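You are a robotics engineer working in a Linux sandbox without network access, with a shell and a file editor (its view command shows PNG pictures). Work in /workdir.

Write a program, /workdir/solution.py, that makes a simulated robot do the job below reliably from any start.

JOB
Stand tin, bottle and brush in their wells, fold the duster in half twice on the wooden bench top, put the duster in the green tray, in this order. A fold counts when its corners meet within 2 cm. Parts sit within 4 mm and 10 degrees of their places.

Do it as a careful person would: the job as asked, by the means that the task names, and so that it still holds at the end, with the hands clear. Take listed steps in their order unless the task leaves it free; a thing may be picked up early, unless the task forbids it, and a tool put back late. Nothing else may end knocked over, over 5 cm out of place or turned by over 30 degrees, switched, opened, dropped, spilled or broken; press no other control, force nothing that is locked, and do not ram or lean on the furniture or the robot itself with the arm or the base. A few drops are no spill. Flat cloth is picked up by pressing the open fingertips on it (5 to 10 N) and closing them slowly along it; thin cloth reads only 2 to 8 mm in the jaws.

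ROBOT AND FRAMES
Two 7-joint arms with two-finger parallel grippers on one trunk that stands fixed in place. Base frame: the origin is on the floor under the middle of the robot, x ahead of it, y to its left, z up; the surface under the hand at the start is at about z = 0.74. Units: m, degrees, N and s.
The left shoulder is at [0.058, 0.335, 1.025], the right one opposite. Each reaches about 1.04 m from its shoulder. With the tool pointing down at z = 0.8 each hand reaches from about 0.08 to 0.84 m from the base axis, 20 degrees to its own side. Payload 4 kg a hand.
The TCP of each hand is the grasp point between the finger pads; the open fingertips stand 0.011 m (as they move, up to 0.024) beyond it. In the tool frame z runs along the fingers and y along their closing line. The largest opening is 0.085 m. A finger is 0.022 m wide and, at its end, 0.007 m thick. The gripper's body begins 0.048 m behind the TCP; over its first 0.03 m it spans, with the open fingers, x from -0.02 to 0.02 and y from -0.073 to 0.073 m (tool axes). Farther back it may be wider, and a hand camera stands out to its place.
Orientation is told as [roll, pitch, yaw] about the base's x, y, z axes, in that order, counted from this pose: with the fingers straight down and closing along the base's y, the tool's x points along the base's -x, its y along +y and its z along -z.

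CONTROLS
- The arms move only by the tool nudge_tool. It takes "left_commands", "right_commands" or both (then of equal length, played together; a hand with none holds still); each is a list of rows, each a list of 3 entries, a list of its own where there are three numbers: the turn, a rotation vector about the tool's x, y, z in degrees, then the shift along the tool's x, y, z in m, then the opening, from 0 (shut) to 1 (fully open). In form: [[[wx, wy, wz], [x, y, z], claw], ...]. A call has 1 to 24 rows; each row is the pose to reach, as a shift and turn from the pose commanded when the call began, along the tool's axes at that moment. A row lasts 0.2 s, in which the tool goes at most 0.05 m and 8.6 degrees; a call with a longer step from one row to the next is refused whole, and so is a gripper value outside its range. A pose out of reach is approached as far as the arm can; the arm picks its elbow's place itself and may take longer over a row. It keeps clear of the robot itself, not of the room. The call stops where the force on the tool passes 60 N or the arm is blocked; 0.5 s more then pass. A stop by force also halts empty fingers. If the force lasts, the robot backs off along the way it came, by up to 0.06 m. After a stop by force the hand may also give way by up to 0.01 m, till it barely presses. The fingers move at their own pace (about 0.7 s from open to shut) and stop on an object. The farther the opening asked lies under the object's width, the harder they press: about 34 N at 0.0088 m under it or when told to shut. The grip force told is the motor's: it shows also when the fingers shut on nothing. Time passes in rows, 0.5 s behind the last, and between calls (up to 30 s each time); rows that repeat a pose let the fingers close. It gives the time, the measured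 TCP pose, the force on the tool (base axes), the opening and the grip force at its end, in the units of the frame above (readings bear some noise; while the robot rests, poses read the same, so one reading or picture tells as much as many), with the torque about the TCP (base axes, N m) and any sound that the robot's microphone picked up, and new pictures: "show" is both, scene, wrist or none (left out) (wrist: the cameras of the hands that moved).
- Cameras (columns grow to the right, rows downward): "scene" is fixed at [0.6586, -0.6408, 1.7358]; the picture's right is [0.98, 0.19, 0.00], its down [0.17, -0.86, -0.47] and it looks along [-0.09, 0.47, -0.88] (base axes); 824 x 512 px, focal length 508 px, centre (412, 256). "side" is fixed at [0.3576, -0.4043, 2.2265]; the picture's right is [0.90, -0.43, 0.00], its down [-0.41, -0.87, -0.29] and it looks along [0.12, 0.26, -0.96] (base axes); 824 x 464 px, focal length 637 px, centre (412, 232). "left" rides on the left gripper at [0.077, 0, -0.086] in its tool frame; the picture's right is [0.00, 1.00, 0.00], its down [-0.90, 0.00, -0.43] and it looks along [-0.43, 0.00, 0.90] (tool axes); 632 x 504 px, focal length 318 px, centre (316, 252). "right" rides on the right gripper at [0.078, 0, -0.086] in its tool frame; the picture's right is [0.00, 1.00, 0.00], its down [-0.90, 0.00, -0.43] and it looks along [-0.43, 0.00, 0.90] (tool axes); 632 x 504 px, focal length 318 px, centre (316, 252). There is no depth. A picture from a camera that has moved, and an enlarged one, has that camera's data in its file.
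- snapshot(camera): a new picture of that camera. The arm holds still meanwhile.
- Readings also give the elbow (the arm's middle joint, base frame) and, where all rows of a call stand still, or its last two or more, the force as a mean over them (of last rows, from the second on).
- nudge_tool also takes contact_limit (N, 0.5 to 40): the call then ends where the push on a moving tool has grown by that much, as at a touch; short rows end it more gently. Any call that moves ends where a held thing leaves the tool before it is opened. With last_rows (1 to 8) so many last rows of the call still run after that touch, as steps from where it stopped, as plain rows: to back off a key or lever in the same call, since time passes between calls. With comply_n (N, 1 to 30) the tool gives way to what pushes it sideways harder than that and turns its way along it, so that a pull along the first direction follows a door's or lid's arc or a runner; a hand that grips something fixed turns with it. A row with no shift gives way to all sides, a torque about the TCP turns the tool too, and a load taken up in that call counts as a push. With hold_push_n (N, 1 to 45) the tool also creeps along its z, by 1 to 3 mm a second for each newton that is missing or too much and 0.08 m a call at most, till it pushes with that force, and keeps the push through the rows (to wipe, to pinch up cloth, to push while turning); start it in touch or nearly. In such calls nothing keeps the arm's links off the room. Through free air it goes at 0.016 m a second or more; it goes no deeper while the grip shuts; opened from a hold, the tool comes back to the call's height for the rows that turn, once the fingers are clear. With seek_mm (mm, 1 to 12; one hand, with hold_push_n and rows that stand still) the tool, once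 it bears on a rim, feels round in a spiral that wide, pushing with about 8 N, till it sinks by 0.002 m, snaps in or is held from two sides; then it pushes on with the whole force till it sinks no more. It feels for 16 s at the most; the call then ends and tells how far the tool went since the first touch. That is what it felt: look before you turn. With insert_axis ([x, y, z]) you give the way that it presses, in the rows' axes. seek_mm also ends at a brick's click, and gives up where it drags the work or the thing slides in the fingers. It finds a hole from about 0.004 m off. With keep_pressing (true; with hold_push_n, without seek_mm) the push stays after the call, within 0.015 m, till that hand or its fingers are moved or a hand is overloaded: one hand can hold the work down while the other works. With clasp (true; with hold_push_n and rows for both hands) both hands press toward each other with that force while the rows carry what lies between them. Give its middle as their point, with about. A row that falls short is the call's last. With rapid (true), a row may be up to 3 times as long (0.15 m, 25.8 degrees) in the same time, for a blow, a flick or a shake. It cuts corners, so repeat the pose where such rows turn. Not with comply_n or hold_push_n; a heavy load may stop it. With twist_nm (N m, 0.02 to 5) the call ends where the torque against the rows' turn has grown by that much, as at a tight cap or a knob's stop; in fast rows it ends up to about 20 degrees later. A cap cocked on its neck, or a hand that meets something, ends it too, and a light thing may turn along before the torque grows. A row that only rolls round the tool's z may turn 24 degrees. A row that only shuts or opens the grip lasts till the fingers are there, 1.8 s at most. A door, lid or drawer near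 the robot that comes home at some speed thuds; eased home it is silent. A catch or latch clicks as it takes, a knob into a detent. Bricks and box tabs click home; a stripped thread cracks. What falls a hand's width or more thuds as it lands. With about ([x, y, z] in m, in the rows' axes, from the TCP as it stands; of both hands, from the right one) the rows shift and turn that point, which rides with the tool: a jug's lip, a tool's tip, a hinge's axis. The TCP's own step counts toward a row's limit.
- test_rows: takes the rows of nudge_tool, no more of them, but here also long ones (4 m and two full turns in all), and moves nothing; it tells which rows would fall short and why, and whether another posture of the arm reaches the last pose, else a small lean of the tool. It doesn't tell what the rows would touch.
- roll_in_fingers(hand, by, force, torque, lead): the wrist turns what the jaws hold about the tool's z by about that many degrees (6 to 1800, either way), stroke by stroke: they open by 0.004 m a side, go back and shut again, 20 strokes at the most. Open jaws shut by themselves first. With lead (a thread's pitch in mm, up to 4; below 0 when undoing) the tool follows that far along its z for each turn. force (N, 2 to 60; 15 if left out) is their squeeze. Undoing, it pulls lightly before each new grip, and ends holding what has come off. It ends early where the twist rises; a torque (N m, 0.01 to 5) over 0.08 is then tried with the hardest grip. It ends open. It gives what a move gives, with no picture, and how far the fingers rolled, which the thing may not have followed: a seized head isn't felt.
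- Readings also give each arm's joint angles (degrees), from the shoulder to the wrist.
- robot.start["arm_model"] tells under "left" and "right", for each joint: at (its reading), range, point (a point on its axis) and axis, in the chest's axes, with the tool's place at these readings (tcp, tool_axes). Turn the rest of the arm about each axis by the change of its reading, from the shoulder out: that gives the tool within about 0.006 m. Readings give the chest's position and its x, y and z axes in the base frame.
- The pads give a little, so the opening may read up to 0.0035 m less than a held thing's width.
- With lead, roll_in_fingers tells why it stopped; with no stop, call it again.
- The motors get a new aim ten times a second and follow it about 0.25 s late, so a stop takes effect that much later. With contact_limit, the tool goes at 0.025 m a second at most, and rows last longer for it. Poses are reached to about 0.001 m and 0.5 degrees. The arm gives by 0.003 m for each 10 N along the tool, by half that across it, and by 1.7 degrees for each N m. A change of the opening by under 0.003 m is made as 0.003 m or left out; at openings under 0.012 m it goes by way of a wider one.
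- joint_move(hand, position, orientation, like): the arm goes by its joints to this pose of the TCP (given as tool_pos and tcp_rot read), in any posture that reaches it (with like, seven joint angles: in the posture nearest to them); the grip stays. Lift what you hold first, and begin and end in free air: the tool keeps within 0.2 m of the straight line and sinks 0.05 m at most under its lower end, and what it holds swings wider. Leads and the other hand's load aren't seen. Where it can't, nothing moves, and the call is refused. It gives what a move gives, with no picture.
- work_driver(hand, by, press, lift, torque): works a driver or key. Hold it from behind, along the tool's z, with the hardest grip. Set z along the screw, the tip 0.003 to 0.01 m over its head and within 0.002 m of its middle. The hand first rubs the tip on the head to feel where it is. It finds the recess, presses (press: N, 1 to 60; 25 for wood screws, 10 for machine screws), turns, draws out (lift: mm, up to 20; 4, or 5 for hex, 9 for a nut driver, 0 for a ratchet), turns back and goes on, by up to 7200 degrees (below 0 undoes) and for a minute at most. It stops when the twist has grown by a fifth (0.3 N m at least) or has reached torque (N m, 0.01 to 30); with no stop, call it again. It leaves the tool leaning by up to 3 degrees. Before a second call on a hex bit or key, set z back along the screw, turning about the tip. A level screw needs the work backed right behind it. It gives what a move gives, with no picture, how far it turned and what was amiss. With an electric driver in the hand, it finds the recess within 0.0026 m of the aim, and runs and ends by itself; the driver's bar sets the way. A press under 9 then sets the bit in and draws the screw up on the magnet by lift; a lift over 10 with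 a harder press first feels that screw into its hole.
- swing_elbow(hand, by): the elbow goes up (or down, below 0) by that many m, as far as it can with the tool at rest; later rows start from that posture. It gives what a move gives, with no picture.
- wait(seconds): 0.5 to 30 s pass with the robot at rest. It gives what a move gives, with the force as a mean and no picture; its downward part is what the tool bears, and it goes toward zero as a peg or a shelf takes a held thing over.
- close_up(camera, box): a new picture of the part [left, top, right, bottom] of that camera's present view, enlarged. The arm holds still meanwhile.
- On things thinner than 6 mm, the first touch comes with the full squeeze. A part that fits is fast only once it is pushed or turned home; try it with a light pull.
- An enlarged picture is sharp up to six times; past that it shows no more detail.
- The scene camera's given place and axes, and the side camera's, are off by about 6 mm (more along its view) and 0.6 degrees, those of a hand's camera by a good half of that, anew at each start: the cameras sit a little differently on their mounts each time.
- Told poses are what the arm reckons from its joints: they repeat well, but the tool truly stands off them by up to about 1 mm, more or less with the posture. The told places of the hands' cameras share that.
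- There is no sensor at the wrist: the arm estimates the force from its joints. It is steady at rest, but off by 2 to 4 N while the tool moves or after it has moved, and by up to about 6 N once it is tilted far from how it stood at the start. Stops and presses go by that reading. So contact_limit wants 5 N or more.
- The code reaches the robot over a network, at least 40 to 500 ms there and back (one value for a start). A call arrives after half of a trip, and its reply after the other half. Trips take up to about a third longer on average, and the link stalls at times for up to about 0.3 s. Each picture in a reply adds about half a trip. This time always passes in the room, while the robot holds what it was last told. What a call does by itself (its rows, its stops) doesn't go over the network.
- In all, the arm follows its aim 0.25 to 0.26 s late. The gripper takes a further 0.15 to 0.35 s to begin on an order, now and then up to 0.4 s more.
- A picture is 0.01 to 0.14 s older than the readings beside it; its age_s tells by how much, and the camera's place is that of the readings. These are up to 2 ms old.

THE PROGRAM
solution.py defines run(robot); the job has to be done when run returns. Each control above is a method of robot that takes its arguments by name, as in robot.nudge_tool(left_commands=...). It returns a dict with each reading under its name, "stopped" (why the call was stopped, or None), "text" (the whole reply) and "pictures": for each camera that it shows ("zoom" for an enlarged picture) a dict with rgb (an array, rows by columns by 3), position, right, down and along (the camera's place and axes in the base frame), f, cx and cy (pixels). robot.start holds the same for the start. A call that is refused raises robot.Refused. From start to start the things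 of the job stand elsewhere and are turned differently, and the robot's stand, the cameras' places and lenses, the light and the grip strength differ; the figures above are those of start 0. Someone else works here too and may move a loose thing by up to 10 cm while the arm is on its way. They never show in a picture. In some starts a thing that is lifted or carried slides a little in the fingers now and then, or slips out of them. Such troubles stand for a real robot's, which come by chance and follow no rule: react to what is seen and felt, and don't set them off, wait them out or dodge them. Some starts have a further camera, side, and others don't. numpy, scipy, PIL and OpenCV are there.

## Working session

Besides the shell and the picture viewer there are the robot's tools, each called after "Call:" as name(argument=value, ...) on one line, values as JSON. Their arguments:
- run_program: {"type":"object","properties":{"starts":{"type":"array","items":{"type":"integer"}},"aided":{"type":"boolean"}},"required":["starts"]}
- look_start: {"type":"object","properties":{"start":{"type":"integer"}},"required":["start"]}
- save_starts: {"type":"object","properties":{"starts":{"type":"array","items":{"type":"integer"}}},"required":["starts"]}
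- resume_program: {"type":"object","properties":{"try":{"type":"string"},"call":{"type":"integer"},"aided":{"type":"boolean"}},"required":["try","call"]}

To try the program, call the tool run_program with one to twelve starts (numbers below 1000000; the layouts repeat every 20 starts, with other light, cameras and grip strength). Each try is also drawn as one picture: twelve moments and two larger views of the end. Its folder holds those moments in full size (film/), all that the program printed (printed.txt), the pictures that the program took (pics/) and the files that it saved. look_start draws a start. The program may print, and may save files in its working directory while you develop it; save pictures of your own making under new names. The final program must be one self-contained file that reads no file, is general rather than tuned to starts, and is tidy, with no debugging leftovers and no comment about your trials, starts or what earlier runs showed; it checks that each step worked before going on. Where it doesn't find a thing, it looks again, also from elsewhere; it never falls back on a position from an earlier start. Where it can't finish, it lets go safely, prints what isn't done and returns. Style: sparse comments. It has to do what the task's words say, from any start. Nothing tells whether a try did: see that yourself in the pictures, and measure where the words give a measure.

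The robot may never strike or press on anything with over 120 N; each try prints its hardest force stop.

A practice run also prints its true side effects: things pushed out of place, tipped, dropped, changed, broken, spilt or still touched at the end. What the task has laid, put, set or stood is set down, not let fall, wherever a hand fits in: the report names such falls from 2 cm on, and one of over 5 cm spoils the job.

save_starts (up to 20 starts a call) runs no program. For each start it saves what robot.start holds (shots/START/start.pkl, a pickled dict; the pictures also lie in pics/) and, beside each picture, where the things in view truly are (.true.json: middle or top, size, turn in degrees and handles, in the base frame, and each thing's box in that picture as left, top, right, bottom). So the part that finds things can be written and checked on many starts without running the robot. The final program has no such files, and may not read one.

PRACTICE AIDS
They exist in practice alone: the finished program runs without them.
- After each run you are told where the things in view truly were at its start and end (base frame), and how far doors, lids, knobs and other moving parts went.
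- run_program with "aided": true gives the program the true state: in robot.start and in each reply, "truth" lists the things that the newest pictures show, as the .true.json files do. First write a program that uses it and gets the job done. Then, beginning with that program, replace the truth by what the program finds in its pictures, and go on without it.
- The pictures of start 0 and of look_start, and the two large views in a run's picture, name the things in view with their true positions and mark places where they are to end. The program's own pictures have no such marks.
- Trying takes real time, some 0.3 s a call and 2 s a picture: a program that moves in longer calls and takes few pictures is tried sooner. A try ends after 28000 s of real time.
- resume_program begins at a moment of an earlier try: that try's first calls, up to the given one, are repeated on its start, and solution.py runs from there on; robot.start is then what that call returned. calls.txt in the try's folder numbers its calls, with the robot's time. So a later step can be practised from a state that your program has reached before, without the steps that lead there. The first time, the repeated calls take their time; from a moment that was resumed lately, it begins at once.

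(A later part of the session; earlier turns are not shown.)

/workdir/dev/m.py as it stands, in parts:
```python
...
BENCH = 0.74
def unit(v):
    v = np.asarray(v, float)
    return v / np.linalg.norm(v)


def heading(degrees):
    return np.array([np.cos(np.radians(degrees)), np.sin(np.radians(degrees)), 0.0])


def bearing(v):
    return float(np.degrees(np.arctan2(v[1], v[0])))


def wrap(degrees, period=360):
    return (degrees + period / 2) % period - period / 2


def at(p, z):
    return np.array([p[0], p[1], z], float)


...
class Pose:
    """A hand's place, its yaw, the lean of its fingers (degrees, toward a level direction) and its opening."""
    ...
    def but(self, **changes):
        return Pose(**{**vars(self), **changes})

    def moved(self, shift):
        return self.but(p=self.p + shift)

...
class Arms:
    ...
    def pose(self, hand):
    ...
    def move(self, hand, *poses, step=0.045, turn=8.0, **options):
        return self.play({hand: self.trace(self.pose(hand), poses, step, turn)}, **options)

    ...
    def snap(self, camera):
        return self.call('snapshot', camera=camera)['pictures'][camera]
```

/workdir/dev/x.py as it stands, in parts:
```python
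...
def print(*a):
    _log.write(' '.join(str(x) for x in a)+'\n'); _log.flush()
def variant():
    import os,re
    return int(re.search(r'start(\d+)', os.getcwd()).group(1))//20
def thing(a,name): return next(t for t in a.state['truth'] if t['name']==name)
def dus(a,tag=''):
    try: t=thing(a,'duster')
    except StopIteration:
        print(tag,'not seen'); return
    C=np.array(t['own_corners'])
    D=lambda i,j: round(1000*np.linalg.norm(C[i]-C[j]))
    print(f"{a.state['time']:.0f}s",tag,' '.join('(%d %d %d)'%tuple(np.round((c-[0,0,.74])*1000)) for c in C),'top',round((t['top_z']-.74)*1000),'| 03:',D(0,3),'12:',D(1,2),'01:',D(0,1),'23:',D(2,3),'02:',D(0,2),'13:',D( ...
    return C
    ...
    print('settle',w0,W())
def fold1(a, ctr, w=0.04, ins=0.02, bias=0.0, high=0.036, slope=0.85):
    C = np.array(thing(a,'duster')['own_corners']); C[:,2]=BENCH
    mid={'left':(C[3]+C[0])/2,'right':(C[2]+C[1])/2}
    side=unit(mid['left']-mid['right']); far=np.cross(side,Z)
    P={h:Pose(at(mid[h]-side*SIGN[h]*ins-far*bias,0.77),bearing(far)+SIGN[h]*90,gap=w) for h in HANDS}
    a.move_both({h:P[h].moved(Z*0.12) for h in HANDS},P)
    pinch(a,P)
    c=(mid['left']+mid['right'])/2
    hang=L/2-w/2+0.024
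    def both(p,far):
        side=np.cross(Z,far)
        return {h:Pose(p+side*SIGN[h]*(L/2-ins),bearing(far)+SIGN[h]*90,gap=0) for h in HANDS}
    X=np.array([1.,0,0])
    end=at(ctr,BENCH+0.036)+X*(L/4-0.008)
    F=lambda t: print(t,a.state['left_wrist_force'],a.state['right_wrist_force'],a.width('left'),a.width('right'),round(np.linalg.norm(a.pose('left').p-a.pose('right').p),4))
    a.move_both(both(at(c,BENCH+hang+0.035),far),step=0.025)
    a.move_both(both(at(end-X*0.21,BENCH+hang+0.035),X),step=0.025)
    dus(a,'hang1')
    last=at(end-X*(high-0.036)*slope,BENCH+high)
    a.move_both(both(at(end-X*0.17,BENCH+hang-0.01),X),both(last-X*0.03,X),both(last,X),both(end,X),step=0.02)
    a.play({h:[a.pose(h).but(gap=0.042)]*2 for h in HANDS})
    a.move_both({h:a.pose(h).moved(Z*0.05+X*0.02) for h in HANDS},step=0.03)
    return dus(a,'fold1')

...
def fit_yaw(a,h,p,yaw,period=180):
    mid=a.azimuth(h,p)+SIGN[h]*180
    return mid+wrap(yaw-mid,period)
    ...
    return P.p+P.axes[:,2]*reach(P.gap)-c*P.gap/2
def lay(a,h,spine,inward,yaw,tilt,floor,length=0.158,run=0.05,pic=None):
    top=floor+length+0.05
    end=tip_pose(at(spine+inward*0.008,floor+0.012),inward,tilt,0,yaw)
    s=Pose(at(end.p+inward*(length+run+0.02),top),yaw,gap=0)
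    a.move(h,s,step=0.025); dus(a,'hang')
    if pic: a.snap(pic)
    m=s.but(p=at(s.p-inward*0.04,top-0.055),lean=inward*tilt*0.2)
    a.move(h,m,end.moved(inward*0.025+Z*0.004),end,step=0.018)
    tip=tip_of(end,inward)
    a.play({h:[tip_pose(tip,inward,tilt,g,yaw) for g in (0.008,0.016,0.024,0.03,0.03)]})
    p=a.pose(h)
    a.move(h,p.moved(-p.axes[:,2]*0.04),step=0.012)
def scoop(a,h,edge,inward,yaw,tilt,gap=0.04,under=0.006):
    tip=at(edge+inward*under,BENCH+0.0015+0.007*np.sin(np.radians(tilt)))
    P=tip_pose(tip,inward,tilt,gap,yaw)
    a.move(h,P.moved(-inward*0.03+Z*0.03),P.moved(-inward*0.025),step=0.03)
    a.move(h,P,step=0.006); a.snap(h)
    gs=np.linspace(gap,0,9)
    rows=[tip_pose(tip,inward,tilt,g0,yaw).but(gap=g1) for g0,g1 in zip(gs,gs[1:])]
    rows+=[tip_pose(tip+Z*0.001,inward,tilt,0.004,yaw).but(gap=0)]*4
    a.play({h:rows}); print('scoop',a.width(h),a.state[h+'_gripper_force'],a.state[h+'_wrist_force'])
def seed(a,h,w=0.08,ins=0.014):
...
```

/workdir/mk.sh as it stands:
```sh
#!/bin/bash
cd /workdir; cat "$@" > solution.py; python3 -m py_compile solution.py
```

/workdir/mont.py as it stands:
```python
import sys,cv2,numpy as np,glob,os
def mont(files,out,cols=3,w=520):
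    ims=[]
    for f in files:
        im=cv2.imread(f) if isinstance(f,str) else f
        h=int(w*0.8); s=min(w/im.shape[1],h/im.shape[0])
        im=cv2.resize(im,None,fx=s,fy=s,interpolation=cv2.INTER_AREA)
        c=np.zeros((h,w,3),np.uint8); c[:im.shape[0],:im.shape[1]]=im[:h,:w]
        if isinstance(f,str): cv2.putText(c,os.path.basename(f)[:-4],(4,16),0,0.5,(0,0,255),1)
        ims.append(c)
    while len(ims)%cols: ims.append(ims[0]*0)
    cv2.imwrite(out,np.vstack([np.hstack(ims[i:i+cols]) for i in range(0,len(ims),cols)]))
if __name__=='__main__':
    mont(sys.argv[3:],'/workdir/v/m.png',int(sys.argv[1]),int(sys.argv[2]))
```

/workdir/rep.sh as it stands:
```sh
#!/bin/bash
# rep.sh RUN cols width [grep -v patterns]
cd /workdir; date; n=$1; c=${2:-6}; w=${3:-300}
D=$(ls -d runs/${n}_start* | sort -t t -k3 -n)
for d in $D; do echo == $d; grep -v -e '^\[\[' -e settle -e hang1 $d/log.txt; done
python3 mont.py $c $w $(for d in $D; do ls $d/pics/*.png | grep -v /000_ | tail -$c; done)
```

View /workdir/v/m.png

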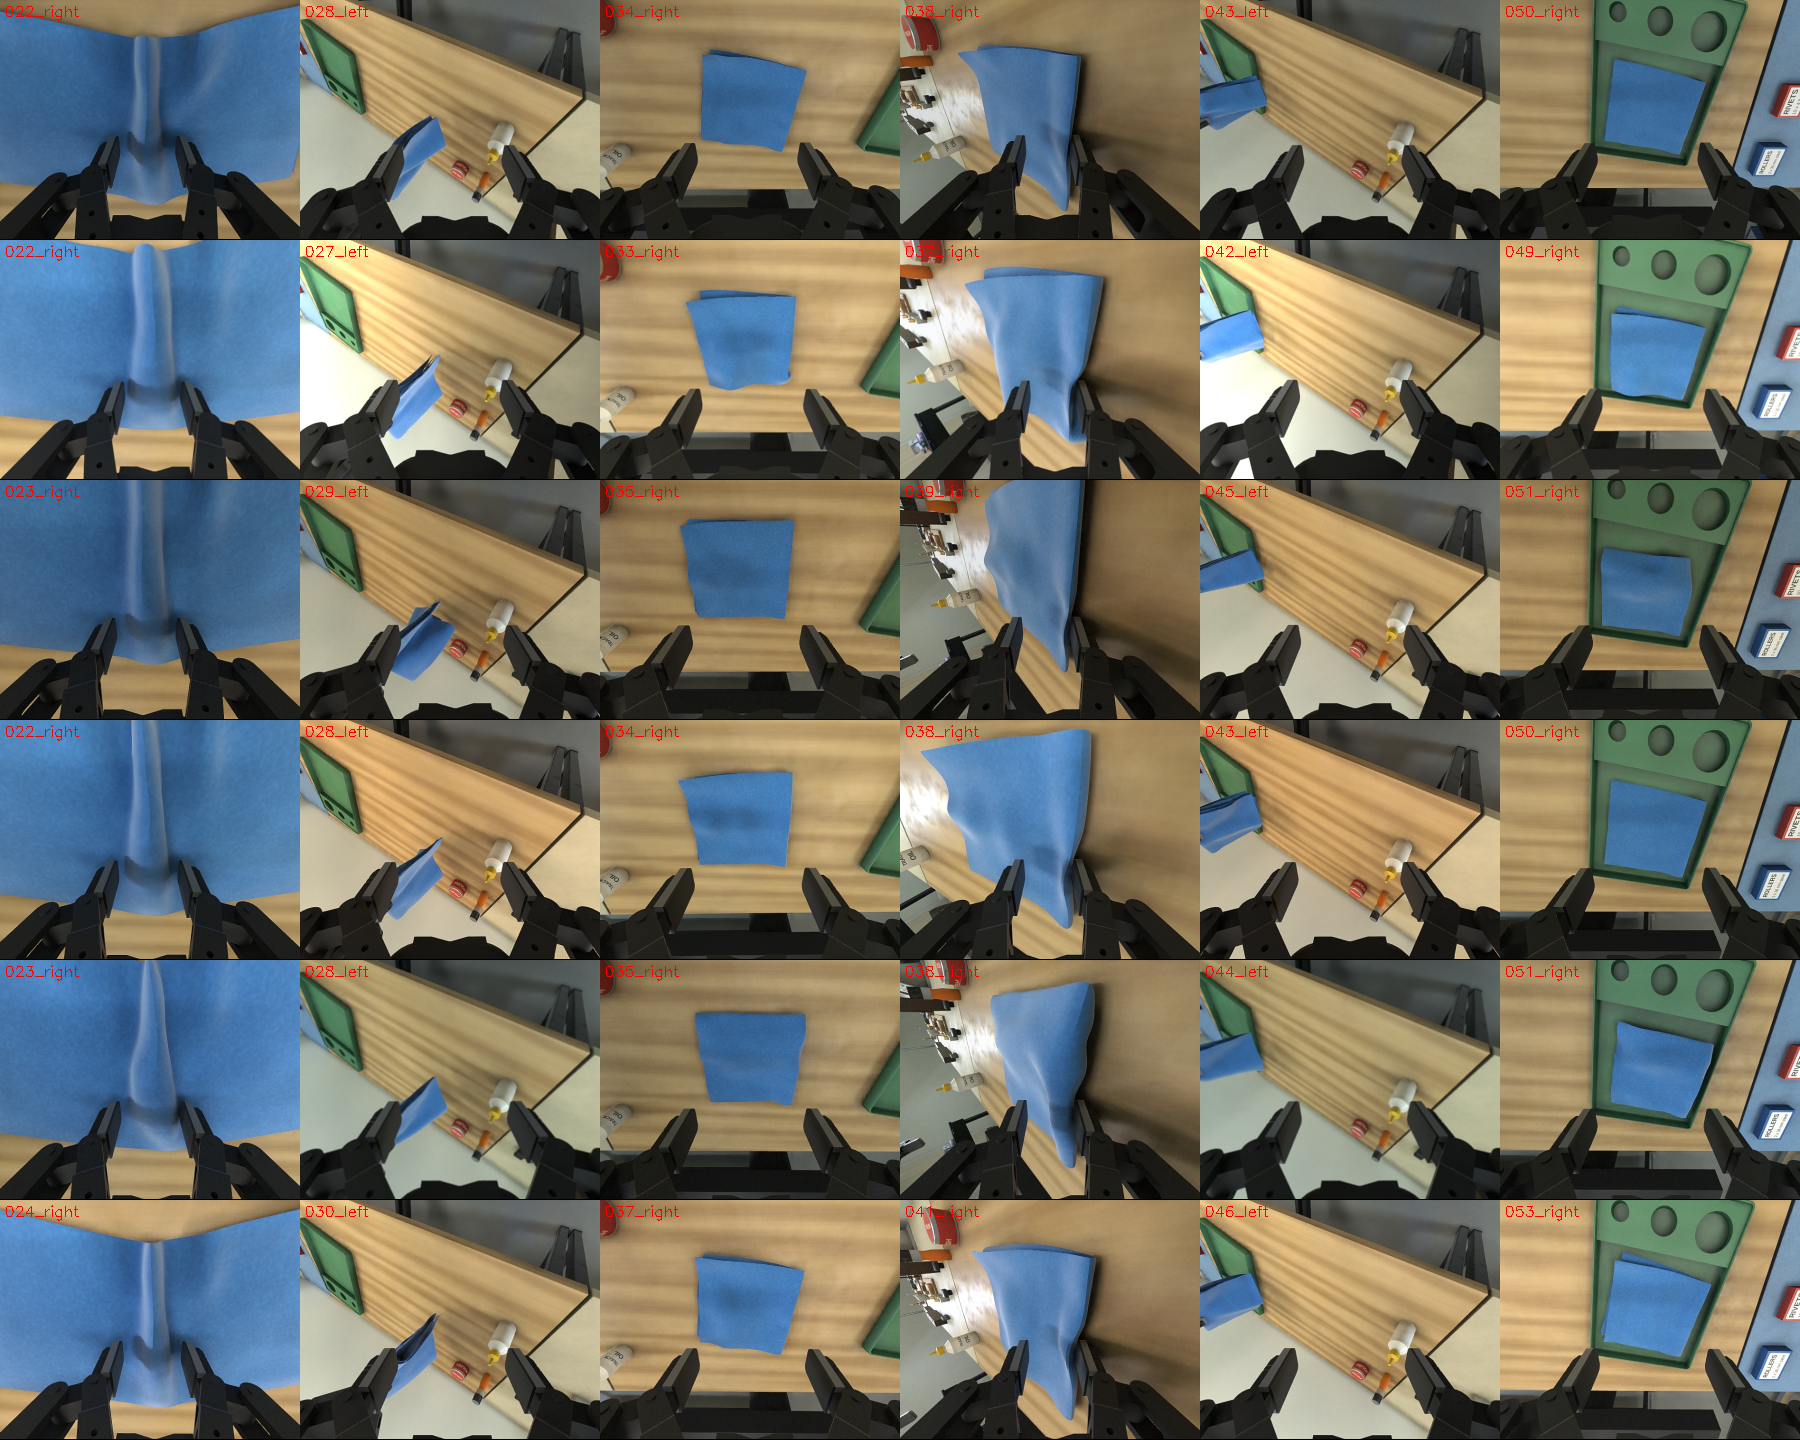

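```bash
cd /workdir && python3 - <<'EOF'
s=open('dev/x.py').read()
s=s.replace("bias=0.0, high=0.036, slope=0.85","bias=0.0, low=0.036, drag=0.03")
s=s.replace("end=at(ctr,BENCH+0.036)","end=at(ctr,BENCH+low)")
s=s.replace("    last=at(end-X*(high-0.036)*slope,BENCH+high)\n","")
s=s.replace("both(last-X*0.03,X),both(last,X),both(end,X),step=0.02)","both(end-X*(drag+0.012)+Z*0.01,X),both(end-X*drag,X),both(end,X),step=0.02)")
s=s.replace("run=0.05,pic=None)","run=0.05,pic=None,low=0.012)").replace("floor+0.012),inward","floor+low),inward")
s=s.replace("end.moved(inward*0.025+Z*0.004),end,step","end.moved(inward*0.035+Z*0.008),end.moved(inward*0.02),end,step")
s=s.replace("step=0.006); a.snap(h)","step=0.006)")
open('dev/x.py','w').write(s)
EOF
cat > dev/e13.py <<'EOF'
def run(robot):
    a=Arms(robot); k=variant()%6
    tray=thing(a,'green tray'); d=thing(a,'duster')
    low,off,zp,tilt,low2=[(0.028,0.05,0.034,40,0.008),(0.028,0.05,0.037,40,0.008),(0.030,0.04,0.034,40,0.008),(0.027,0.06,0.036,45,0.008),(0.028,0.035,0.034,35,0.008),(0.030,0.05,0.034,30,0.007)][k]
    print('VARIANT',low,off,zp,tilt,low2,d['own_corners'])
    yc=d['centre'][1]
    fold1(a,[0.52,yc],low=low)
    h='right'
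    crease=seed(a,h)
    Q=Pose(at(crease-X*(0.16-off),BENCH+zp),-180,gap=0.05)
    a.move(h,Q.moved(Z*0.05),Q); a.snap('right')
    a.move(h,*[Q.but(gap=g) for g in (0.03,0.015,0,0,0)]); dus(a,'pinch2')
    p=a.pose(h)
    a.move(h,p.but(p=at(p.p,BENCH+0.21)),step=0.02)
    lay(a,h,np.array([0.50,yc-0.03,0]),Y,-180,tilt,BENCH,low=low2)
    a.move(h,Pose([0.55,yc+0.03,0.90],-180)); a.snap('right'); O=dus(a,'fold2')
    C=np.array(thing(a,'duster')['corners']); print(C.tolist()); C[:,2]=BENCH
    S=C[np.argsort(C[:,1])[:2]]; S=S[np.argsort(S[:,0])]
    along=unit(S[1]-S[0]); inward=np.cross(Z,along)
    yaw=fit_yaw(a,h,S[0],bearing(inward)+90,360)
    off=0.06
    scoop(a,h,S[0]+along*off,inward,yaw,40,under=0.009)
    p=a.pose(h)
    p=p.but(p=at(p.p+inward*0.09,BENCH+0.21),lean=(0,0,0))
    a.move(h,p,step=0.02)
    tx=heading(tray['yaw']); ctr=at(np.array(tray['centre'])-tx*0.04,0.744)
    back=heading(90+wrap(tray['yaw'],180))
    lay(a,h,ctr-back*0.078-np.cross(back,Z)*(0.079-off),back,p.yaw+wrap(bearing(back)-bearing(inward)),min(tilt,40),0.744,low=low2+0.001)
    a.move(h,Pose(at(ctr+X*0.03,0.92),-180))
    a.snap('right'); dus(a,'end')
EOF
./mk.sh dev/m.py dev/x.py dev/e13.py
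```

```text
(no output)
```

Call:
run_program(starts=[0,29,59,63,98,117], aided=true)

```text
start 0: the program ran to its end; ended at 79 s after 35 calls; force stops 0; side effects: none; picture: runs/016_start0/film.png
truly, at the start (base frame, m): green tray middle [0.648, -0.282, 0.752], turned 2.0 degrees; polish tin middle [0.59, 0.267, 0.758], turned 67.0 degrees; oil bottle middle [0.762, 0.12, 0.789], turned -82.0 degrees; track brush middle [0.734, 0.186, 0.783], turned 8.0 degrees; duster middle [0.59, 0.01, 0.742], its own corners [[0.415, 0.15, 0.741], [0.448, -0.161, 0.741], [0.765, -0.126, 0.742], [0.729, 0.17, 0.741]], 98% lying open; wooden bench top top [0.612, -0.075, 0.74], turned 90.0 degrees; green tray top [0.608, -0.283, 0.744], turned 2.0 degrees; guide block middle [0.595, 0.405, 0.751], turned -90.0 degrees; guide block middle [0.665, 0.405, 0.751], turned -90.0 degrees; sash stile middle [0.665, 0.48, 0.8], turned -180.0 degrees; sash roller middle [0.57, 0.49, 0.758], turned -90.0 degrees; roller carton middle [0.475, -0.56, 0.75], turned 0.0 degrees; rivet carton middle [0.61, -0.56, 0.748], turned 0.0 degrees
truly, at the end (base frame, m): green tray middle [0.648, -0.283, 0.752], turned 2.0 degrees; polish tin middle [0.59, 0.267, 0.758], turned 67.0 degrees; oil bottle middle [0.762, 0.12, 0.789], turned -82.0 degrees; track brush middle [0.734, 0.186, 0.783], turned 8.0 degrees; duster middle [0.599, -0.282, 0.748], its own corners [[0.514, -0.217, 0.753], [0.519, -0.216, 0.745], [0.517, -0.212, 0.749], [0.522, -0.212, 0.754]], 26% lying open; wooden bench top top [0.612, -0.075, 0.74], turned 90.0 degrees; green tray top [0.608, -0.284, 0.744], turned 2.0 degrees; rivet carton middle [0.61, -0.56, 0.748], turned 0.0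 degrees; guide block middle [0.595, 0.405, 0.751], turned -90.0 degrees; sash roller middle [0.57, 0.49, 0.758], turned -90.0 degrees; roller carton middle [0.475, -0.56, 0.75], turned 0.0 degrees; dust seal middle [0.49, 0.575, 0.752], turned -90.0 degrees; guide block middle [0.665, 0.405, 0.751], turned -90.0 degrees; sash stile middle [0.665, 0.48, 0.8], turned -180.0 degrees; sash roller middle [0.57, 0.575, 0.758], turned -90.0 degrees; sash stile middle [0.665, 0.565, 0.8], turned -180.0 degrees

start 29: the program ran to its end; ended at 94 s after 35 calls; force stops 0; side effects: none; picture: runs/016_start29/film.png
truly, at the start (base frame, m): green tray middle [0.503, -0.374, 0.752], turned 17.0 degrees; polish tin middle [0.578, 0.278, 0.758], turned -29.0 degrees; oil bottle middle [0.584, 0.155, 0.789], turned -88.0 degrees; track brush middle [0.673, 0.168, 0.783], turned -168.0 degrees; duster middle [0.49, -0.04, 0.742], its own corners [[0.315, 0.099, 0.741], [0.348, -0.211, 0.741], [0.665, -0.176, 0.742], [0.63, 0.119, 0.741]], 98% lying open; wooden bench top top [0.511, -0.125, 0.74], turned 90.0 degrees; green tray top [0.465, -0.386, 0.744], turned 17.0 degrees; guide block middle [0.495, 0.355, 0.751], turned -90.0 degrees; guide block middle [0.565, 0.355, 0.751], turned -90.0 degrees; sash stile middle [0.565, 0.43, 0.8], turned -180.0 degrees; rivet carton middle [0.51, -0.61, 0.748], turned 0.0 degrees; sash roller middle [0.47, 0.44, 0.758], turned -90.0 degrees; roller carton middle [0.375, -0.61, 0.75], turned 0.0 degrees
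truly, at the end (base frame, m): green tray middle [0.503, -0.374, 0.752], turned 17.0 degrees; polish tin middle [0.578, 0.278, 0.758], turned -29.0 degrees; oil bottle middle [0.584, 0.155, 0.789], turned -88.0 degrees; track brush middle [0.673, 0.168, 0.783], turned -168.0 degrees; duster middle [0.455, -0.385, 0.747], its own corners [[0.36, -0.337, 0.751], [0.364, -0.34, 0.745], [0.359, -0.336, 0.747], [0.361, -0.335, 0.75]], 27% lying open; wooden bench top top [0.511, -0.125, 0.74], turned 90.0 degrees; green tray top [0.465, -0.386, 0.744], turned 17.0 degrees; guide block middle [0.495, 0.355, 0.751], turned -90.0 degrees; sash roller middle [0.47, 0.44, 0.758], turned -90.0 degrees; rivet carton middle [0.51, -0.61, 0.748], turned 0.0 degrees; dust seal middle [0.39, 0.525, 0.752], turned -90.0 degrees; sash stile middle [0.565, 0.43, 0.8], turned -180.0 degrees; guide block middle [0.565, 0.355, 0.751], turned -90.0 degrees; roller carton middle [0.375, -0.61, 0.75], turned 0.0 degrees; sash roller middle [0.47, 0.525, 0.758], turned -90.0 degrees; sash stile middle [0.565, 0.515, 0.8], turned -180.0 degrees
truly, parts that move: brown card box inner wall turns from 90 (shut) to 0 (open) degrees: -0 at the start, -0 to -0 on the way, -0 at the end; brown card box wall top turns from 90 (shut) to 0 (open) degrees: -0 at the start, -0 to -0 on the way, -0 at the end

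start 59: the program ran to its end; ended at 90 s after 35 calls; force stops 0; side effects: none; picture: runs/016_start59/film.png
truly, at the start (base frame, m): green tray middle [0.517, -0.289, 0.752], turned 8.0 degrees; polish tin middle [0.737, 0.274, 0.758], turned -163.0 degrees; oil bottle middle [0.587, 0.302, 0.789], turned 70.0 degrees; track brush middle [0.746, 0.182, 0.783], turned 177.0 degrees; duster middle [0.524, 0.049, 0.742], its own corners [[0.355, 0.195, 0.741], [0.376, -0.117, 0.741], [0.694, -0.093, 0.742], [0.669, 0.204, 0.741]], 98% lying open; wooden bench top top [0.562, -0.025, 0.74], turned 90.0 degrees; green tray top [0.478, -0.295, 0.744], turned 8.0 degrees; guide block middle [0.545, 0.455, 0.751], turned -90.0 degrees; guide block middle [0.615, 0.455, 0.751], turned -90.0 degrees; sash stile middle [0.615, 0.53, 0.8], turned -180.0 degrees; sash roller middle [0.52, 0.54, 0.758], turned -90.0 degrees; rivet carton middle [0.56, -0.51, 0.748], turned 0.0 degrees; roller carton middle [0.425, -0.51, 0.75], turned 0.0 degrees; sash stile middle [0.615, 0.615, 0.8], turned -180.0 degrees
truly, at the end (base frame, m): green tray middle [0.517, -0.29, 0.752], turned 8.0 degrees; polish tin middle [0.737, 0.274, 0.758], turned -163.0 degrees; oil bottle middle [0.587, 0.302, 0.789], turned 70.0 degrees; track brush middle [0.746, 0.182, 0.783], turned 177.0 degrees; duster middle [0.468, -0.294, 0.747], its own corners [[0.378, -0.237, 0.752], [0.385, -0.237, 0.745], [0.38, -0.233, 0.749], [0.381, -0.234, 0.752]], 27% lying open; wooden bench top top [0.562, -0.025, 0.74], turned 90.0 degrees; green tray top [0.478, -0.296, 0.744], turned 8.0 degrees; rivet carton middle [0.56, -0.51, 0.748], turned 0.0 degrees; roller carton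 middle [0.425, -0.51, 0.75], turned 0.0 degrees; guide block middle [0.545, 0.455, 0.751], turned -90.0 degrees; sash roller middle [0.52, 0.54, 0.758], turned -90.0 degrees; guide block middle [0.615, 0.455, 0.751], turned -90.0 degrees; brown card box inner wall middle [0.515, -0.621, 0.741], turned to -0.0 degrees (shut 90.0, open 0.0); sash stile middle [0.615, 0.53, 0.8], turned -180.0 degrees; brown card box wall top middle [0.515, -0.65, 0.741], turned to -0.0 degrees (shut 90.0, open 0.0); sash roller middle [0.52, 0.625, 0.758], turned -90.0 degrees
truly, parts that move: brown card box inner wall turns from 90 (shut) to 0 (open) degrees: -0 at the start, -0 to -0 on the way, -0 at the end; brown card box wall top turns from 90 (shut) to 0 (open) degrees: -0 at the start, -0 to -0 on the way, -0 at the end; brown card box front wall turns from 90 (shut) to 0 (open) degrees: -0 at the start, -0 to -0 on the way, -0 at the end; brown card box right front ear turns from 90 (shut) to 0 (open) degrees: -0 at the start, -0 to -0 on the way, -0 at the end; brown card box left front ear turns from 90 (shut) to 0 (open) degrees: -0 at the start, -0 to -0 on the way, -0 at the end

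start 63: the program ran to its end; ended at 76 s after 35 calls; force stops 0; side effects: none; picture: runs/016_start63/film.png
truly, at the start (base frame, m): green tray middle [0.577, -0.295, 0.752], turned -12.0 degrees; polish tin middle [0.646, 0.282, 0.758], turned -115.0 degrees; oil bottle middle [0.731, 0.179, 0.789], turned 66.0 degrees; track brush middle [0.555, 0.29, 0.783], turned -34.0 degrees; duster middle [0.511, 0.077, 0.742], its own corners [[0.344, 0.225, 0.741], [0.361, -0.087, 0.741], [0.679, -0.068, 0.742], [0.659, 0.23, 0.741]], 98% lying open; wooden bench top top [0.561, -0.025, 0.74], turned 90.0 degrees; green tray top [0.538, -0.286, 0.744], turned -12.0 degrees; guide block middle [0.545, 0.455, 0.751], turned -90.0 degrees; guide block middle [0.615, 0.455, 0.751], turned -90.0 degrees; sash stile middle [0.615, 0.53, 0.8], turned -180.0 degrees; sash roller middle [0.52, 0.54, 0.758], turned -90.0 degrees; sash stile middle [0.615, 0.615, 0.8], turned -180.0 degrees
truly, at the end (base frame, m): green tray middle [0.577, -0.296, 0.752], turned -12.0 degrees; polish tin middle [0.646, 0.282, 0.758], turned -115.0 degrees; oil bottle middle [0.731, 0.179, 0.789], turned 66.0 degrees; track brush middle [0.555, 0.29, 0.783], turned -34.0 degrees; duster middle [0.528, -0.291, 0.748], its own corners [[0.457, -0.208, 0.745], [0.469, -0.206, 0.745], [0.475, -0.199, 0.748], [0.484, -0.199, 0.75]], 27% lying open; wooden bench top top [0.561, -0.025, 0.74], turned 90.0 degrees; green tray top [0.538, -0.287, 0.744], turned -12.0 degrees; rivet carton middle [0.56, -0.51, 0.748], turned 0.0 degrees; roller carton middle [0.425, -0.51, 0.75], turned 0.0 degrees; guide block middle [0.545, 0.455, 0.751], turned -90.0 degrees; sash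 roller middle [0.52, 0.54, 0.758], turned -90.0 degrees; guide block middle [0.615, 0.455, 0.751], turned -90.0 degrees; brown card box inner wall middle [0.515, -0.621, 0.741], turned to -0.0 degrees (shut 90.0, open 0.0); dust seal middle [0.44, 0.625, 0.752], turned -90.0 degrees; sash stile middle [0.615, 0.53, 0.8], turned -180.0 degrees; brown card box wall top middle [0.515, -0.65, 0.741], turned to -0.0 degrees (shut 90.0, open 0.0)
truly, parts that move: brown card box inner wall turns from 90 (shut) to 0 (open) degrees: -0 at the start, -0 to -0 on the way, -0 at the end; brown card box wall top turns from 90 (shut) to 0 (open) degrees: -0 at the start, -0 to -0 on the way, -0 at the end; brown card box front wall turns from 90 (shut) to 0 (open) degrees: -0 at the start, -0 to -0 on the way, -0 at the end; brown card box right front ear turns from 90 (shut) to 0 (open) degrees: -0 at the start, -0 to -0 on the way, -0 at the end

start 98: the program ran to its end; ended at 95 s after 35 calls; force stops 0; side effects: none; picture: runs/016_start98/film.png
truly, at the start (base frame, m): green tray middle [0.589, -0.331, 0.752], turned 150.0 degrees; polish tin middle [0.755, 0.189, 0.758], turned -116.0 degrees; oil bottle middle [0.536, 0.246, 0.789], turned -117.0 degrees; track brush middle [0.731, 0.028, 0.783], turned -98.0 degrees; duster middle [0.54, 0.01, 0.742], its own corners [[0.365, 0.149, 0.741], [0.398, -0.161, 0.741], [0.715, -0.126, 0.742], [0.679, 0.17, 0.741]], 98% lying open; wooden bench top top [0.562, -0.075, 0.74], turned 90.0 degrees; green tray top [0.624, -0.351, 0.744], turned 150.0 degrees; roller carton middle [0.425, -0.56, 0.75], turned 0.0 degrees; rivet carton middle [0.56, -0.56, 0.748], turned 0.0 degrees;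 guide block middle [0.545, 0.405, 0.751], turned -90.0 degrees
truly, at the end (base frame, m): green tray middle [0.589, -0.331, 0.752], turned 150.0 degrees; polish tin middle [0.755, 0.189, 0.758], turned -116.0 degrees; oil bottle middle [0.536, 0.246, 0.789], turned -117.0 degrees; track brush middle [0.731, 0.028, 0.783], turned -98.0 degrees; duster middle [0.613, -0.343, 0.759], its own corners [[0.635, -0.287, 0.746], [0.641, -0.295, 0.756], [0.539, -0.348, 0.745], [0.619, -0.225, 0.774]], 22% lying open; wooden bench top top [0.562, -0.075, 0.74], turned 90.0 degrees; green tray top [0.624, -0.351, 0.744], turned 150.0 degrees; rivet carton middle [0.56, -0.56, 0.748], turned 0.0 degrees; guide block middle [0.545, 0.405, 0.751], turned -90.0 degrees; sash roller middle [0.52, 0.49, 0.758], turned -90.0 degrees; guide block middle [0.615, 0.405, 0.751], turned -90.0 degrees; roller carton middle [0.425, -0.56, 0.75], turned 0.0 degrees; sash stile middle [0.615, 0.48, 0.8], turned -180.0 degrees; brown card box inner wall middle [0.515, -0.671, 0.741], turned to -0.0 degrees (shut 90.0, open 0.0); sash stile middle [0.615, 0.565, 0.8], turned -180.0 degrees; brown card box wall top middle [0.515, -0.7, 0.741], turned to -0.0 degrees (shut 90.0, open 0.0)
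truly, parts that move: brown card box inner wall turns from 90 (shut) to 0 (open) degrees: -0 at the start, -0 to -0 on the way, -0 at the end; brown card box front wall turns from 90 (shut) to 0 (open) degrees: -0 at the start, -0 to -0 on the way, -0 at the end; brown card box right front ear turns from 90 (shut) to 0 (open) degrees: -0 at the start, -0 to -0 on the way, -0 at the end; brown card box wall top turns from 90 (shut) to 0 (open) degrees: -0 at the start, -0 to -0 on the way, -0 at the end

start 117: the program ran to its end; ended at 84 s after 35 calls; force stops 0; side effects: none; picture: runs/016_start117/film.png
truly, at the start (base frame, m): green tray middle [0.533, -0.279, 0.752], turned -21.0 degrees; polish tin middle [0.544, 0.279, 0.758], turned 126.0 degrees; oil bottle middle [0.742, 0.243, 0.789], turned -64.0 degrees; track brush middle [0.638, 0.269, 0.783], turned 138.0 degrees; duster middle [0.54, 0.06, 0.742], its own corners [[0.365, 0.199, 0.741], [0.398, -0.111, 0.741], [0.715, -0.076, 0.742], [0.68, 0.219, 0.741]], 98% lying open; wooden bench top top [0.561, -0.025, 0.74], turned 90.0 degrees; green tray top [0.496, -0.265, 0.744], turned -21.0 degrees; rivet carton middle [0.56, -0.51, 0.748], turned 0.0 degrees; roller carton middle [0.425, -0.51, 0.75], turned 0.0 degrees; guide block middle [0.545, 0.455, 0.751], turned -90.0 degrees
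truly, at the end (base frame, m): green tray middle [0.533, -0.28, 0.752], turned -21.0 degrees; polish tin middle [0.544, 0.279, 0.758], turned 126.0 degrees; oil bottle middle [0.742, 0.243, 0.789], turned -64.0 degrees; track brush middle [0.638, 0.269, 0.783], turned 138.0 degrees; duster middle [0.478, -0.253, 0.754], its own corners [[0.473, -0.176, 0.748], [0.489, -0.243, 0.745], [0.478, -0.152, 0.758], [0.475, -0.179, 0.747]], 25% lying open; wooden bench top top [0.561, -0.025, 0.74], turned 90.0 degrees; green tray top [0.495, -0.265, 0.744], turned -21.0 degrees; rivet carton middle [0.56, -0.51, 0.748], turned 0.0 degrees; roller carton middle [0.425, -0.51, 0.75], turned 0.0 degrees; guide block middle [0.545, 0.455, 0.751], turned -90.0 degrees; sash roller middle [0.52, 0.54, 0.758], turned -90.0 degrees; guide block middle [0.615, 0.455, 0.751], turned -90.0 degrees; sash stile middle [0.615, 0.53, 0.8], turned -180.0 degrees; brown card box inner wall middle [0.515, -0.621, 0.741], turned to -0.0 degrees (shut 90.0, open 0.0); sash roller middle [0.52, 0.625, 0.758], turned -90.0 degrees; brown card box wall top middle [0.515, -0.65, 0.741], turned to -0.0 degrees (shut 90.0, open 0.0)
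truly, parts that move: brown card box inner wall turns from 90 (shut) to 0 (open) degrees: -0 at the start, -0 to -0 on the way, -0 at the end; brown card box wall top turns from 90 (shut) to 0 (open) degrees: -0 at the start, -0 to -0 on the way, -0 at the end; brown card box right front ear turns from 90 (shut) to 0 (open) degrees: -0 at the start, -0 to -0 on the way, -0 at the end; brown card box front wall turns from 90 (shut) to 0 (open) degrees: -0 at the start, -0 to -0 on the way, -0 at the end
```

```bash
cd /workdir && ./rep.sh 016 3 300; python3 mont.py 6 300 $(for s in 0 29 59 63 98 117; do ls runs/016_start$s/pics/*.png | grep -v /000_ ; done)
```

```text
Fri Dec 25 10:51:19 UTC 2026
== runs/016_start0
VARIANT 0.028 0.05 0.034 40 0.008 [[0.415, 0.15, 0.741], [0.448, -0.161, 0.741], [0.765, -0.126, 0.742], [0.729, 0.17, 0.741]]
22s fold1 (439 168 2) (448 -146 1) (453 -149 1) (447 164 1) top 13 | 03: 9 12: 6 01: 314 23: 313 02: 317 13: 310 w 0.0424 0.0424
36s seeded (461 167 2) (483 -146 1) (489 -147 1) (468 163 1) top 31 | 03: 8 12: 6 01: 314 23: 311 02: 315 13: 309 w 0.0853 0.0348
45s pinch2 (456 159 2) (470 -132 1) (476 -135 1) (464 158 1) top 35 | 03: 8 12: 7 01: 291 23: 293 02: 295 13: 290 w 0.0853 0.0029
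50s hang (466 216 35) (476 202 34) (474 206 28) (481 208 29) top 199 | 03: 18 12: 7 01: 17 23: 7 02: 15 13: 9 w 0.0853 0.0029
58s fold2 (460 134 5) (477 96 1) (467 135 1) (471 137 9) top 20 | 03: 12 12: 40 01: 42 23: 9 02: 8 13: 42 w 0.0853 0.0853
scoop 0.0036 33.6 [1.2, -0.2, 0.6]
70s hang (532 -109 41) (528 -139 47) (535 -116 33) (542 -115 34) top 198 | 03: 14 12: 28 01: 31 23: 7 02: 11 13: 31 w 0.0853 0.0031
79s end (514 -217 13) (519 -216 5) (517 -212 9) (522 -212 14) top 19 | 03: 9 12: 6 01: 9 23: 7 02: 7 13: 10 w 0.0853 0.0853
== runs/016_start29
VARIANT 0.028 0.05 0.037 40 0.008 [[0.315, 0.099, 0.741], [0.348, -0.211, 0.741], [0.665, -0.176, 0.742], [0.63, 0.119, 0.741]]
27s fold1 (436 116 2) (446 -198 2) (450 -201 1) (444 112 1) top 11 | 03: 9 12: 5 01: 314 23: 313 02: 317 13: 310 w 0.042 0.0424
44s seeded (459 116 3) (482 -198 2) (487 -200 1) (464 111 1) top 30 | 03: 7 12: 5 01: 315 23: 312 02: 317 13: 310 w 0.0852 0.0348
54s pinch2 (454 107 2) (471 -186 2) (476 -188 1) (460 106 1) top 35 | 03: 6 12: 5 01: 293 23: 294 02: 296 13: 292 w 0.0852 0.0029
59s hang (473 174 33) (474 160 34) (475 163 27) (482 166 28) top 198 | 03: 13 12: 8 01: 14 23: 8 02: 13 13: 12 w 0.0852 0.0029
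69s fold2 (459 91 8) (470 86 1) (461 94 2) (467 95 5) top 23 | 03: 9 12: 12 01: 14 23: 7 02: 7 13: 10 w 0.0852 0.0852
scoop 0.0036 27.7 [1.6, 0.2, -0.6]
83s hang (353 -257 35) (356 -276 37) (350 -269 30) (354 -260 32) top 197 | 03: 4 12: 12 01: 19 23: 10 02: 13 13: 17 w 0.0852 0.0032
94s end (360 -337 11) (364 -340 5) (359 -336 7) (361 -335 10) top 17 | 03: 2 12: 7 01: 8 23: 4 02: 4 13: 8 w 0.0852 0.0852
== runs/016_start59
VARIANT 0.03 0.04 0.034 40 0.008 [[0.355, 0.195, 0.741], [0.376, -0.117, 0.741], [0.694, -0.093, 0.742], [0.669, 0.204, 0.741]]
23s fold1 (448 212 2) (446 -107 2) (450 -109 1) (457 209 1) top 10 | 03: 10 12: 5 01: 319 23: 318 02: 321 13: 316 w 0.0424 0.0424
39s seeded (478 207 2) (477 -105 2) (482 -107 1) (485 203 1) top 32 | 03: 8 12: 5 01: 312 23: 310 02: 314 13: 308 w 0.0853 0.0348
52s pinch2 (466 195 2) (465 -94 2) (469 -96 1) (475 194 1) top 37 | 03: 9 12: 5 01: 289 23: 290 02: 291 13: 288 w 0.0853 0.0036
58s hang (467 207 38) (464 196 39) (476 198 30) (481 197 32) top 198 | 03: 18 12: 15 01: 11 23: 5 02: 15 13: 18 w 0.0853 0.0036
67s fold2 (471 169 6) (465 163 2) (472 168 2) (479 170 6) top 18 | 03: 8 12: 9 01: 9 23: 8 02: 4 13: 16 w 0.0853 0.0853
scoop 0.0036 35.4 [1.3, 1.5, 0.9]
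80s hang (385 -145 40) (381 -161 39) (387 -150 35) (389 -146 37) top 199 | 03: 5 12: 13 01: 17 23: 5 02: 7 13: 17 w 0.0853 0.0036
89s end (378 -237 12) (385 -237 5) (380 -233 9) (381 -234 12) top 19 | 03: 4 12: 8 01: 10 23: 3 02: 5 13: 9 w 0.0853 0.0853
== runs/016_start63
VARIANT 0.027 0.06 0.036 45 0.008 [[0.344, 0.225, 0.741], [0.361, -0.087, 0.741], [0.679, -0.068, 0.742], [0.659, 0.23, 0.741]]
22s fold1 (430 235 2) (431 -79 2) (435 -82 1) (440 232 1) top 10 | 03: 10 12: 5 01: 314 23: 314 02: 317 13: 311 w 0.0423 0.0423
36s seeded (453 234 2) (465 -80 2) (468 -81 1) (460 230 1) top 31 | 03: 8 12: 3 01: 314 23: 311 02: 315 13: 310 w 0.0852 0.0348
40s pinch2 (449 226 2) (456 -69 2) (460 -71 1) (456 224 1) top 35 | 03: 7 12: 5 01: 295 23: 295 02: 297 13: 293 w 0.0852 0.0036
44s hang (453 207 33) (461 199 33) (461 206 27) (473 212 27) top 199 | 03: 21 12: 9 01: 11 23: 13 02: 10 13: 19 w 0.0852 0.0036
54s fold2 (447 196 1) (455 156 1) (453 172 2) (463 183 2) top 25 | 03: 21 12: 16 01: 41 23: 15 02: 25 13: 28 w 0.0852 0.0852
scoop 0.0044 32.1 [0.4, 2.3, 3.5]
67s hang (481 -125 54) (485 -142 50) (491 -132 42) (503 -130 41) top 205 | 03: 26 12: 14 01: 18 23: 12 02: 17 13: 23 w 0.0852 0.0041
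76s end (457 -208 5) (469 -206 5) (475 -199 8) (484 -199 10) top 25 | 03: 29 12: 10 01: 12 23: 9 02: 20 13: 17 w 0.0852 0.0848
== runs/016_start98
VARIANT 0.028 0.035 0.034 35 0.008 [[0.365, 0.149, 0.741], [0.398, -0.161, 0.741], [0.715, -0.126, 0.742], [0.679, 0.17, 0.741]]
27s fold1 (437 167 2) (445 -147 2) (448 -149 1) (445 164 1) top 9 | 03: 9 12: 4 01: 314 23: 313 02: 316 13: 311 w 0.0423 0.042
42s seeded (462 168 2) (475 -148 2) (478 -150 1) (468 164 1) top 29 | 03: 7 12: 4 01: 316 23: 314 02: 318 13: 312 w 0.0848 0.0355
56s pinch2 (455 157 2) (462 -133 1) (478 -150 1) (463 156 1) top 34 | 03: 8 12: 23 01: 290 23: 306 02: 308 13: 289 w 0.0848 0.0024
61s hang (482 179 41) (503 164 38) (456 32 1) (451 203 1) top 199 | 03: 56 12: 145 01: 26 23: 171 02: 155 13: 75 w 0.0848 0.0024
70s fold2 (489 131 2) (513 129 9) (461 18 1) (446 172 1) top 68 | 03: 59 12: 123 01: 25 23: 155 02: 116 13: 80 w 0.0848 0.0852
scoop 0.0053 2.9 [-1.3, 1.2, 1.7]
85s hang (671 -213 50) (695 -208 52) (622 -207 154) (638 -183 1) top 208 | 03: 66 12: 125 01: 25 23: 156 02: 115 13: 80 w 0.0848 0.0032
95s end (635 -287 6) (641 -295 16) (539 -348 5) (619 -225 34) top 60 | 03: 70 12: 115 01: 14 23: 150 02: 114 13: 76 w 0.0848 0.0852
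== runs/016_start117
VARIANT 0.03 0.05 0.034 30 0.007 [[0.365, 0.199, 0.741], [0.398, -0.111, 0.741], [0.715, -0.076, 0.742], [0.68, 0.219, 0.741]]
20s fold1 (449 222 2) (447 -97 2) (452 -99 1) (458 219 1) top 12 | 03: 10 12: 5 01: 319 23: 318 02: 321 13: 316 w 0.0422 0.0422
40s seeded (475 218 2) (475 -98 2) (479 -99 1) (482 214 1) top 29 | 03: 8 12: 4 01: 316 23: 313 02: 317 13: 312 w 0.0851 0.0353
48s pinch2 (457 189 2) (468 -88 2) (479 -99 1) (464 188 1) top 34 | 03: 7 12: 16 01: 277 23: 287 02: 289 13: 276 w 0.0851 0.0023
53s hang (464 217 45) (469 198 37) (463 209 14) (468 214 46) top 202 | 03: 5 12: 26 01: 21 23: 33 02: 32 13: 18 w 0.0851 0.0023
62s fold2 (468 178 14) (478 116 1) (468 154 14) (469 176 13) top 56 | 03: 2 12: 41 01: 64 23: 22 02: 24 13: 62 w 0.0851 0.0851
scoop 0.0043 10.2 [-0.4, -0.9, 3.9]
74s hang (505 -120 43) (488 -152 48) (488 -140 24) (508 -121 46) top 200 | 03: 4 12: 27 01: 37 23: 35 02: 32 13: 37 w 0.0851 0.004
84s end (473 -176 8) (489 -243 5) (478 -152 18) (475 -179 7) top 53 | 03: 4 12: 93 01: 69 23: 29 02: 26 13: 66 w 0.0851 0.0851
```

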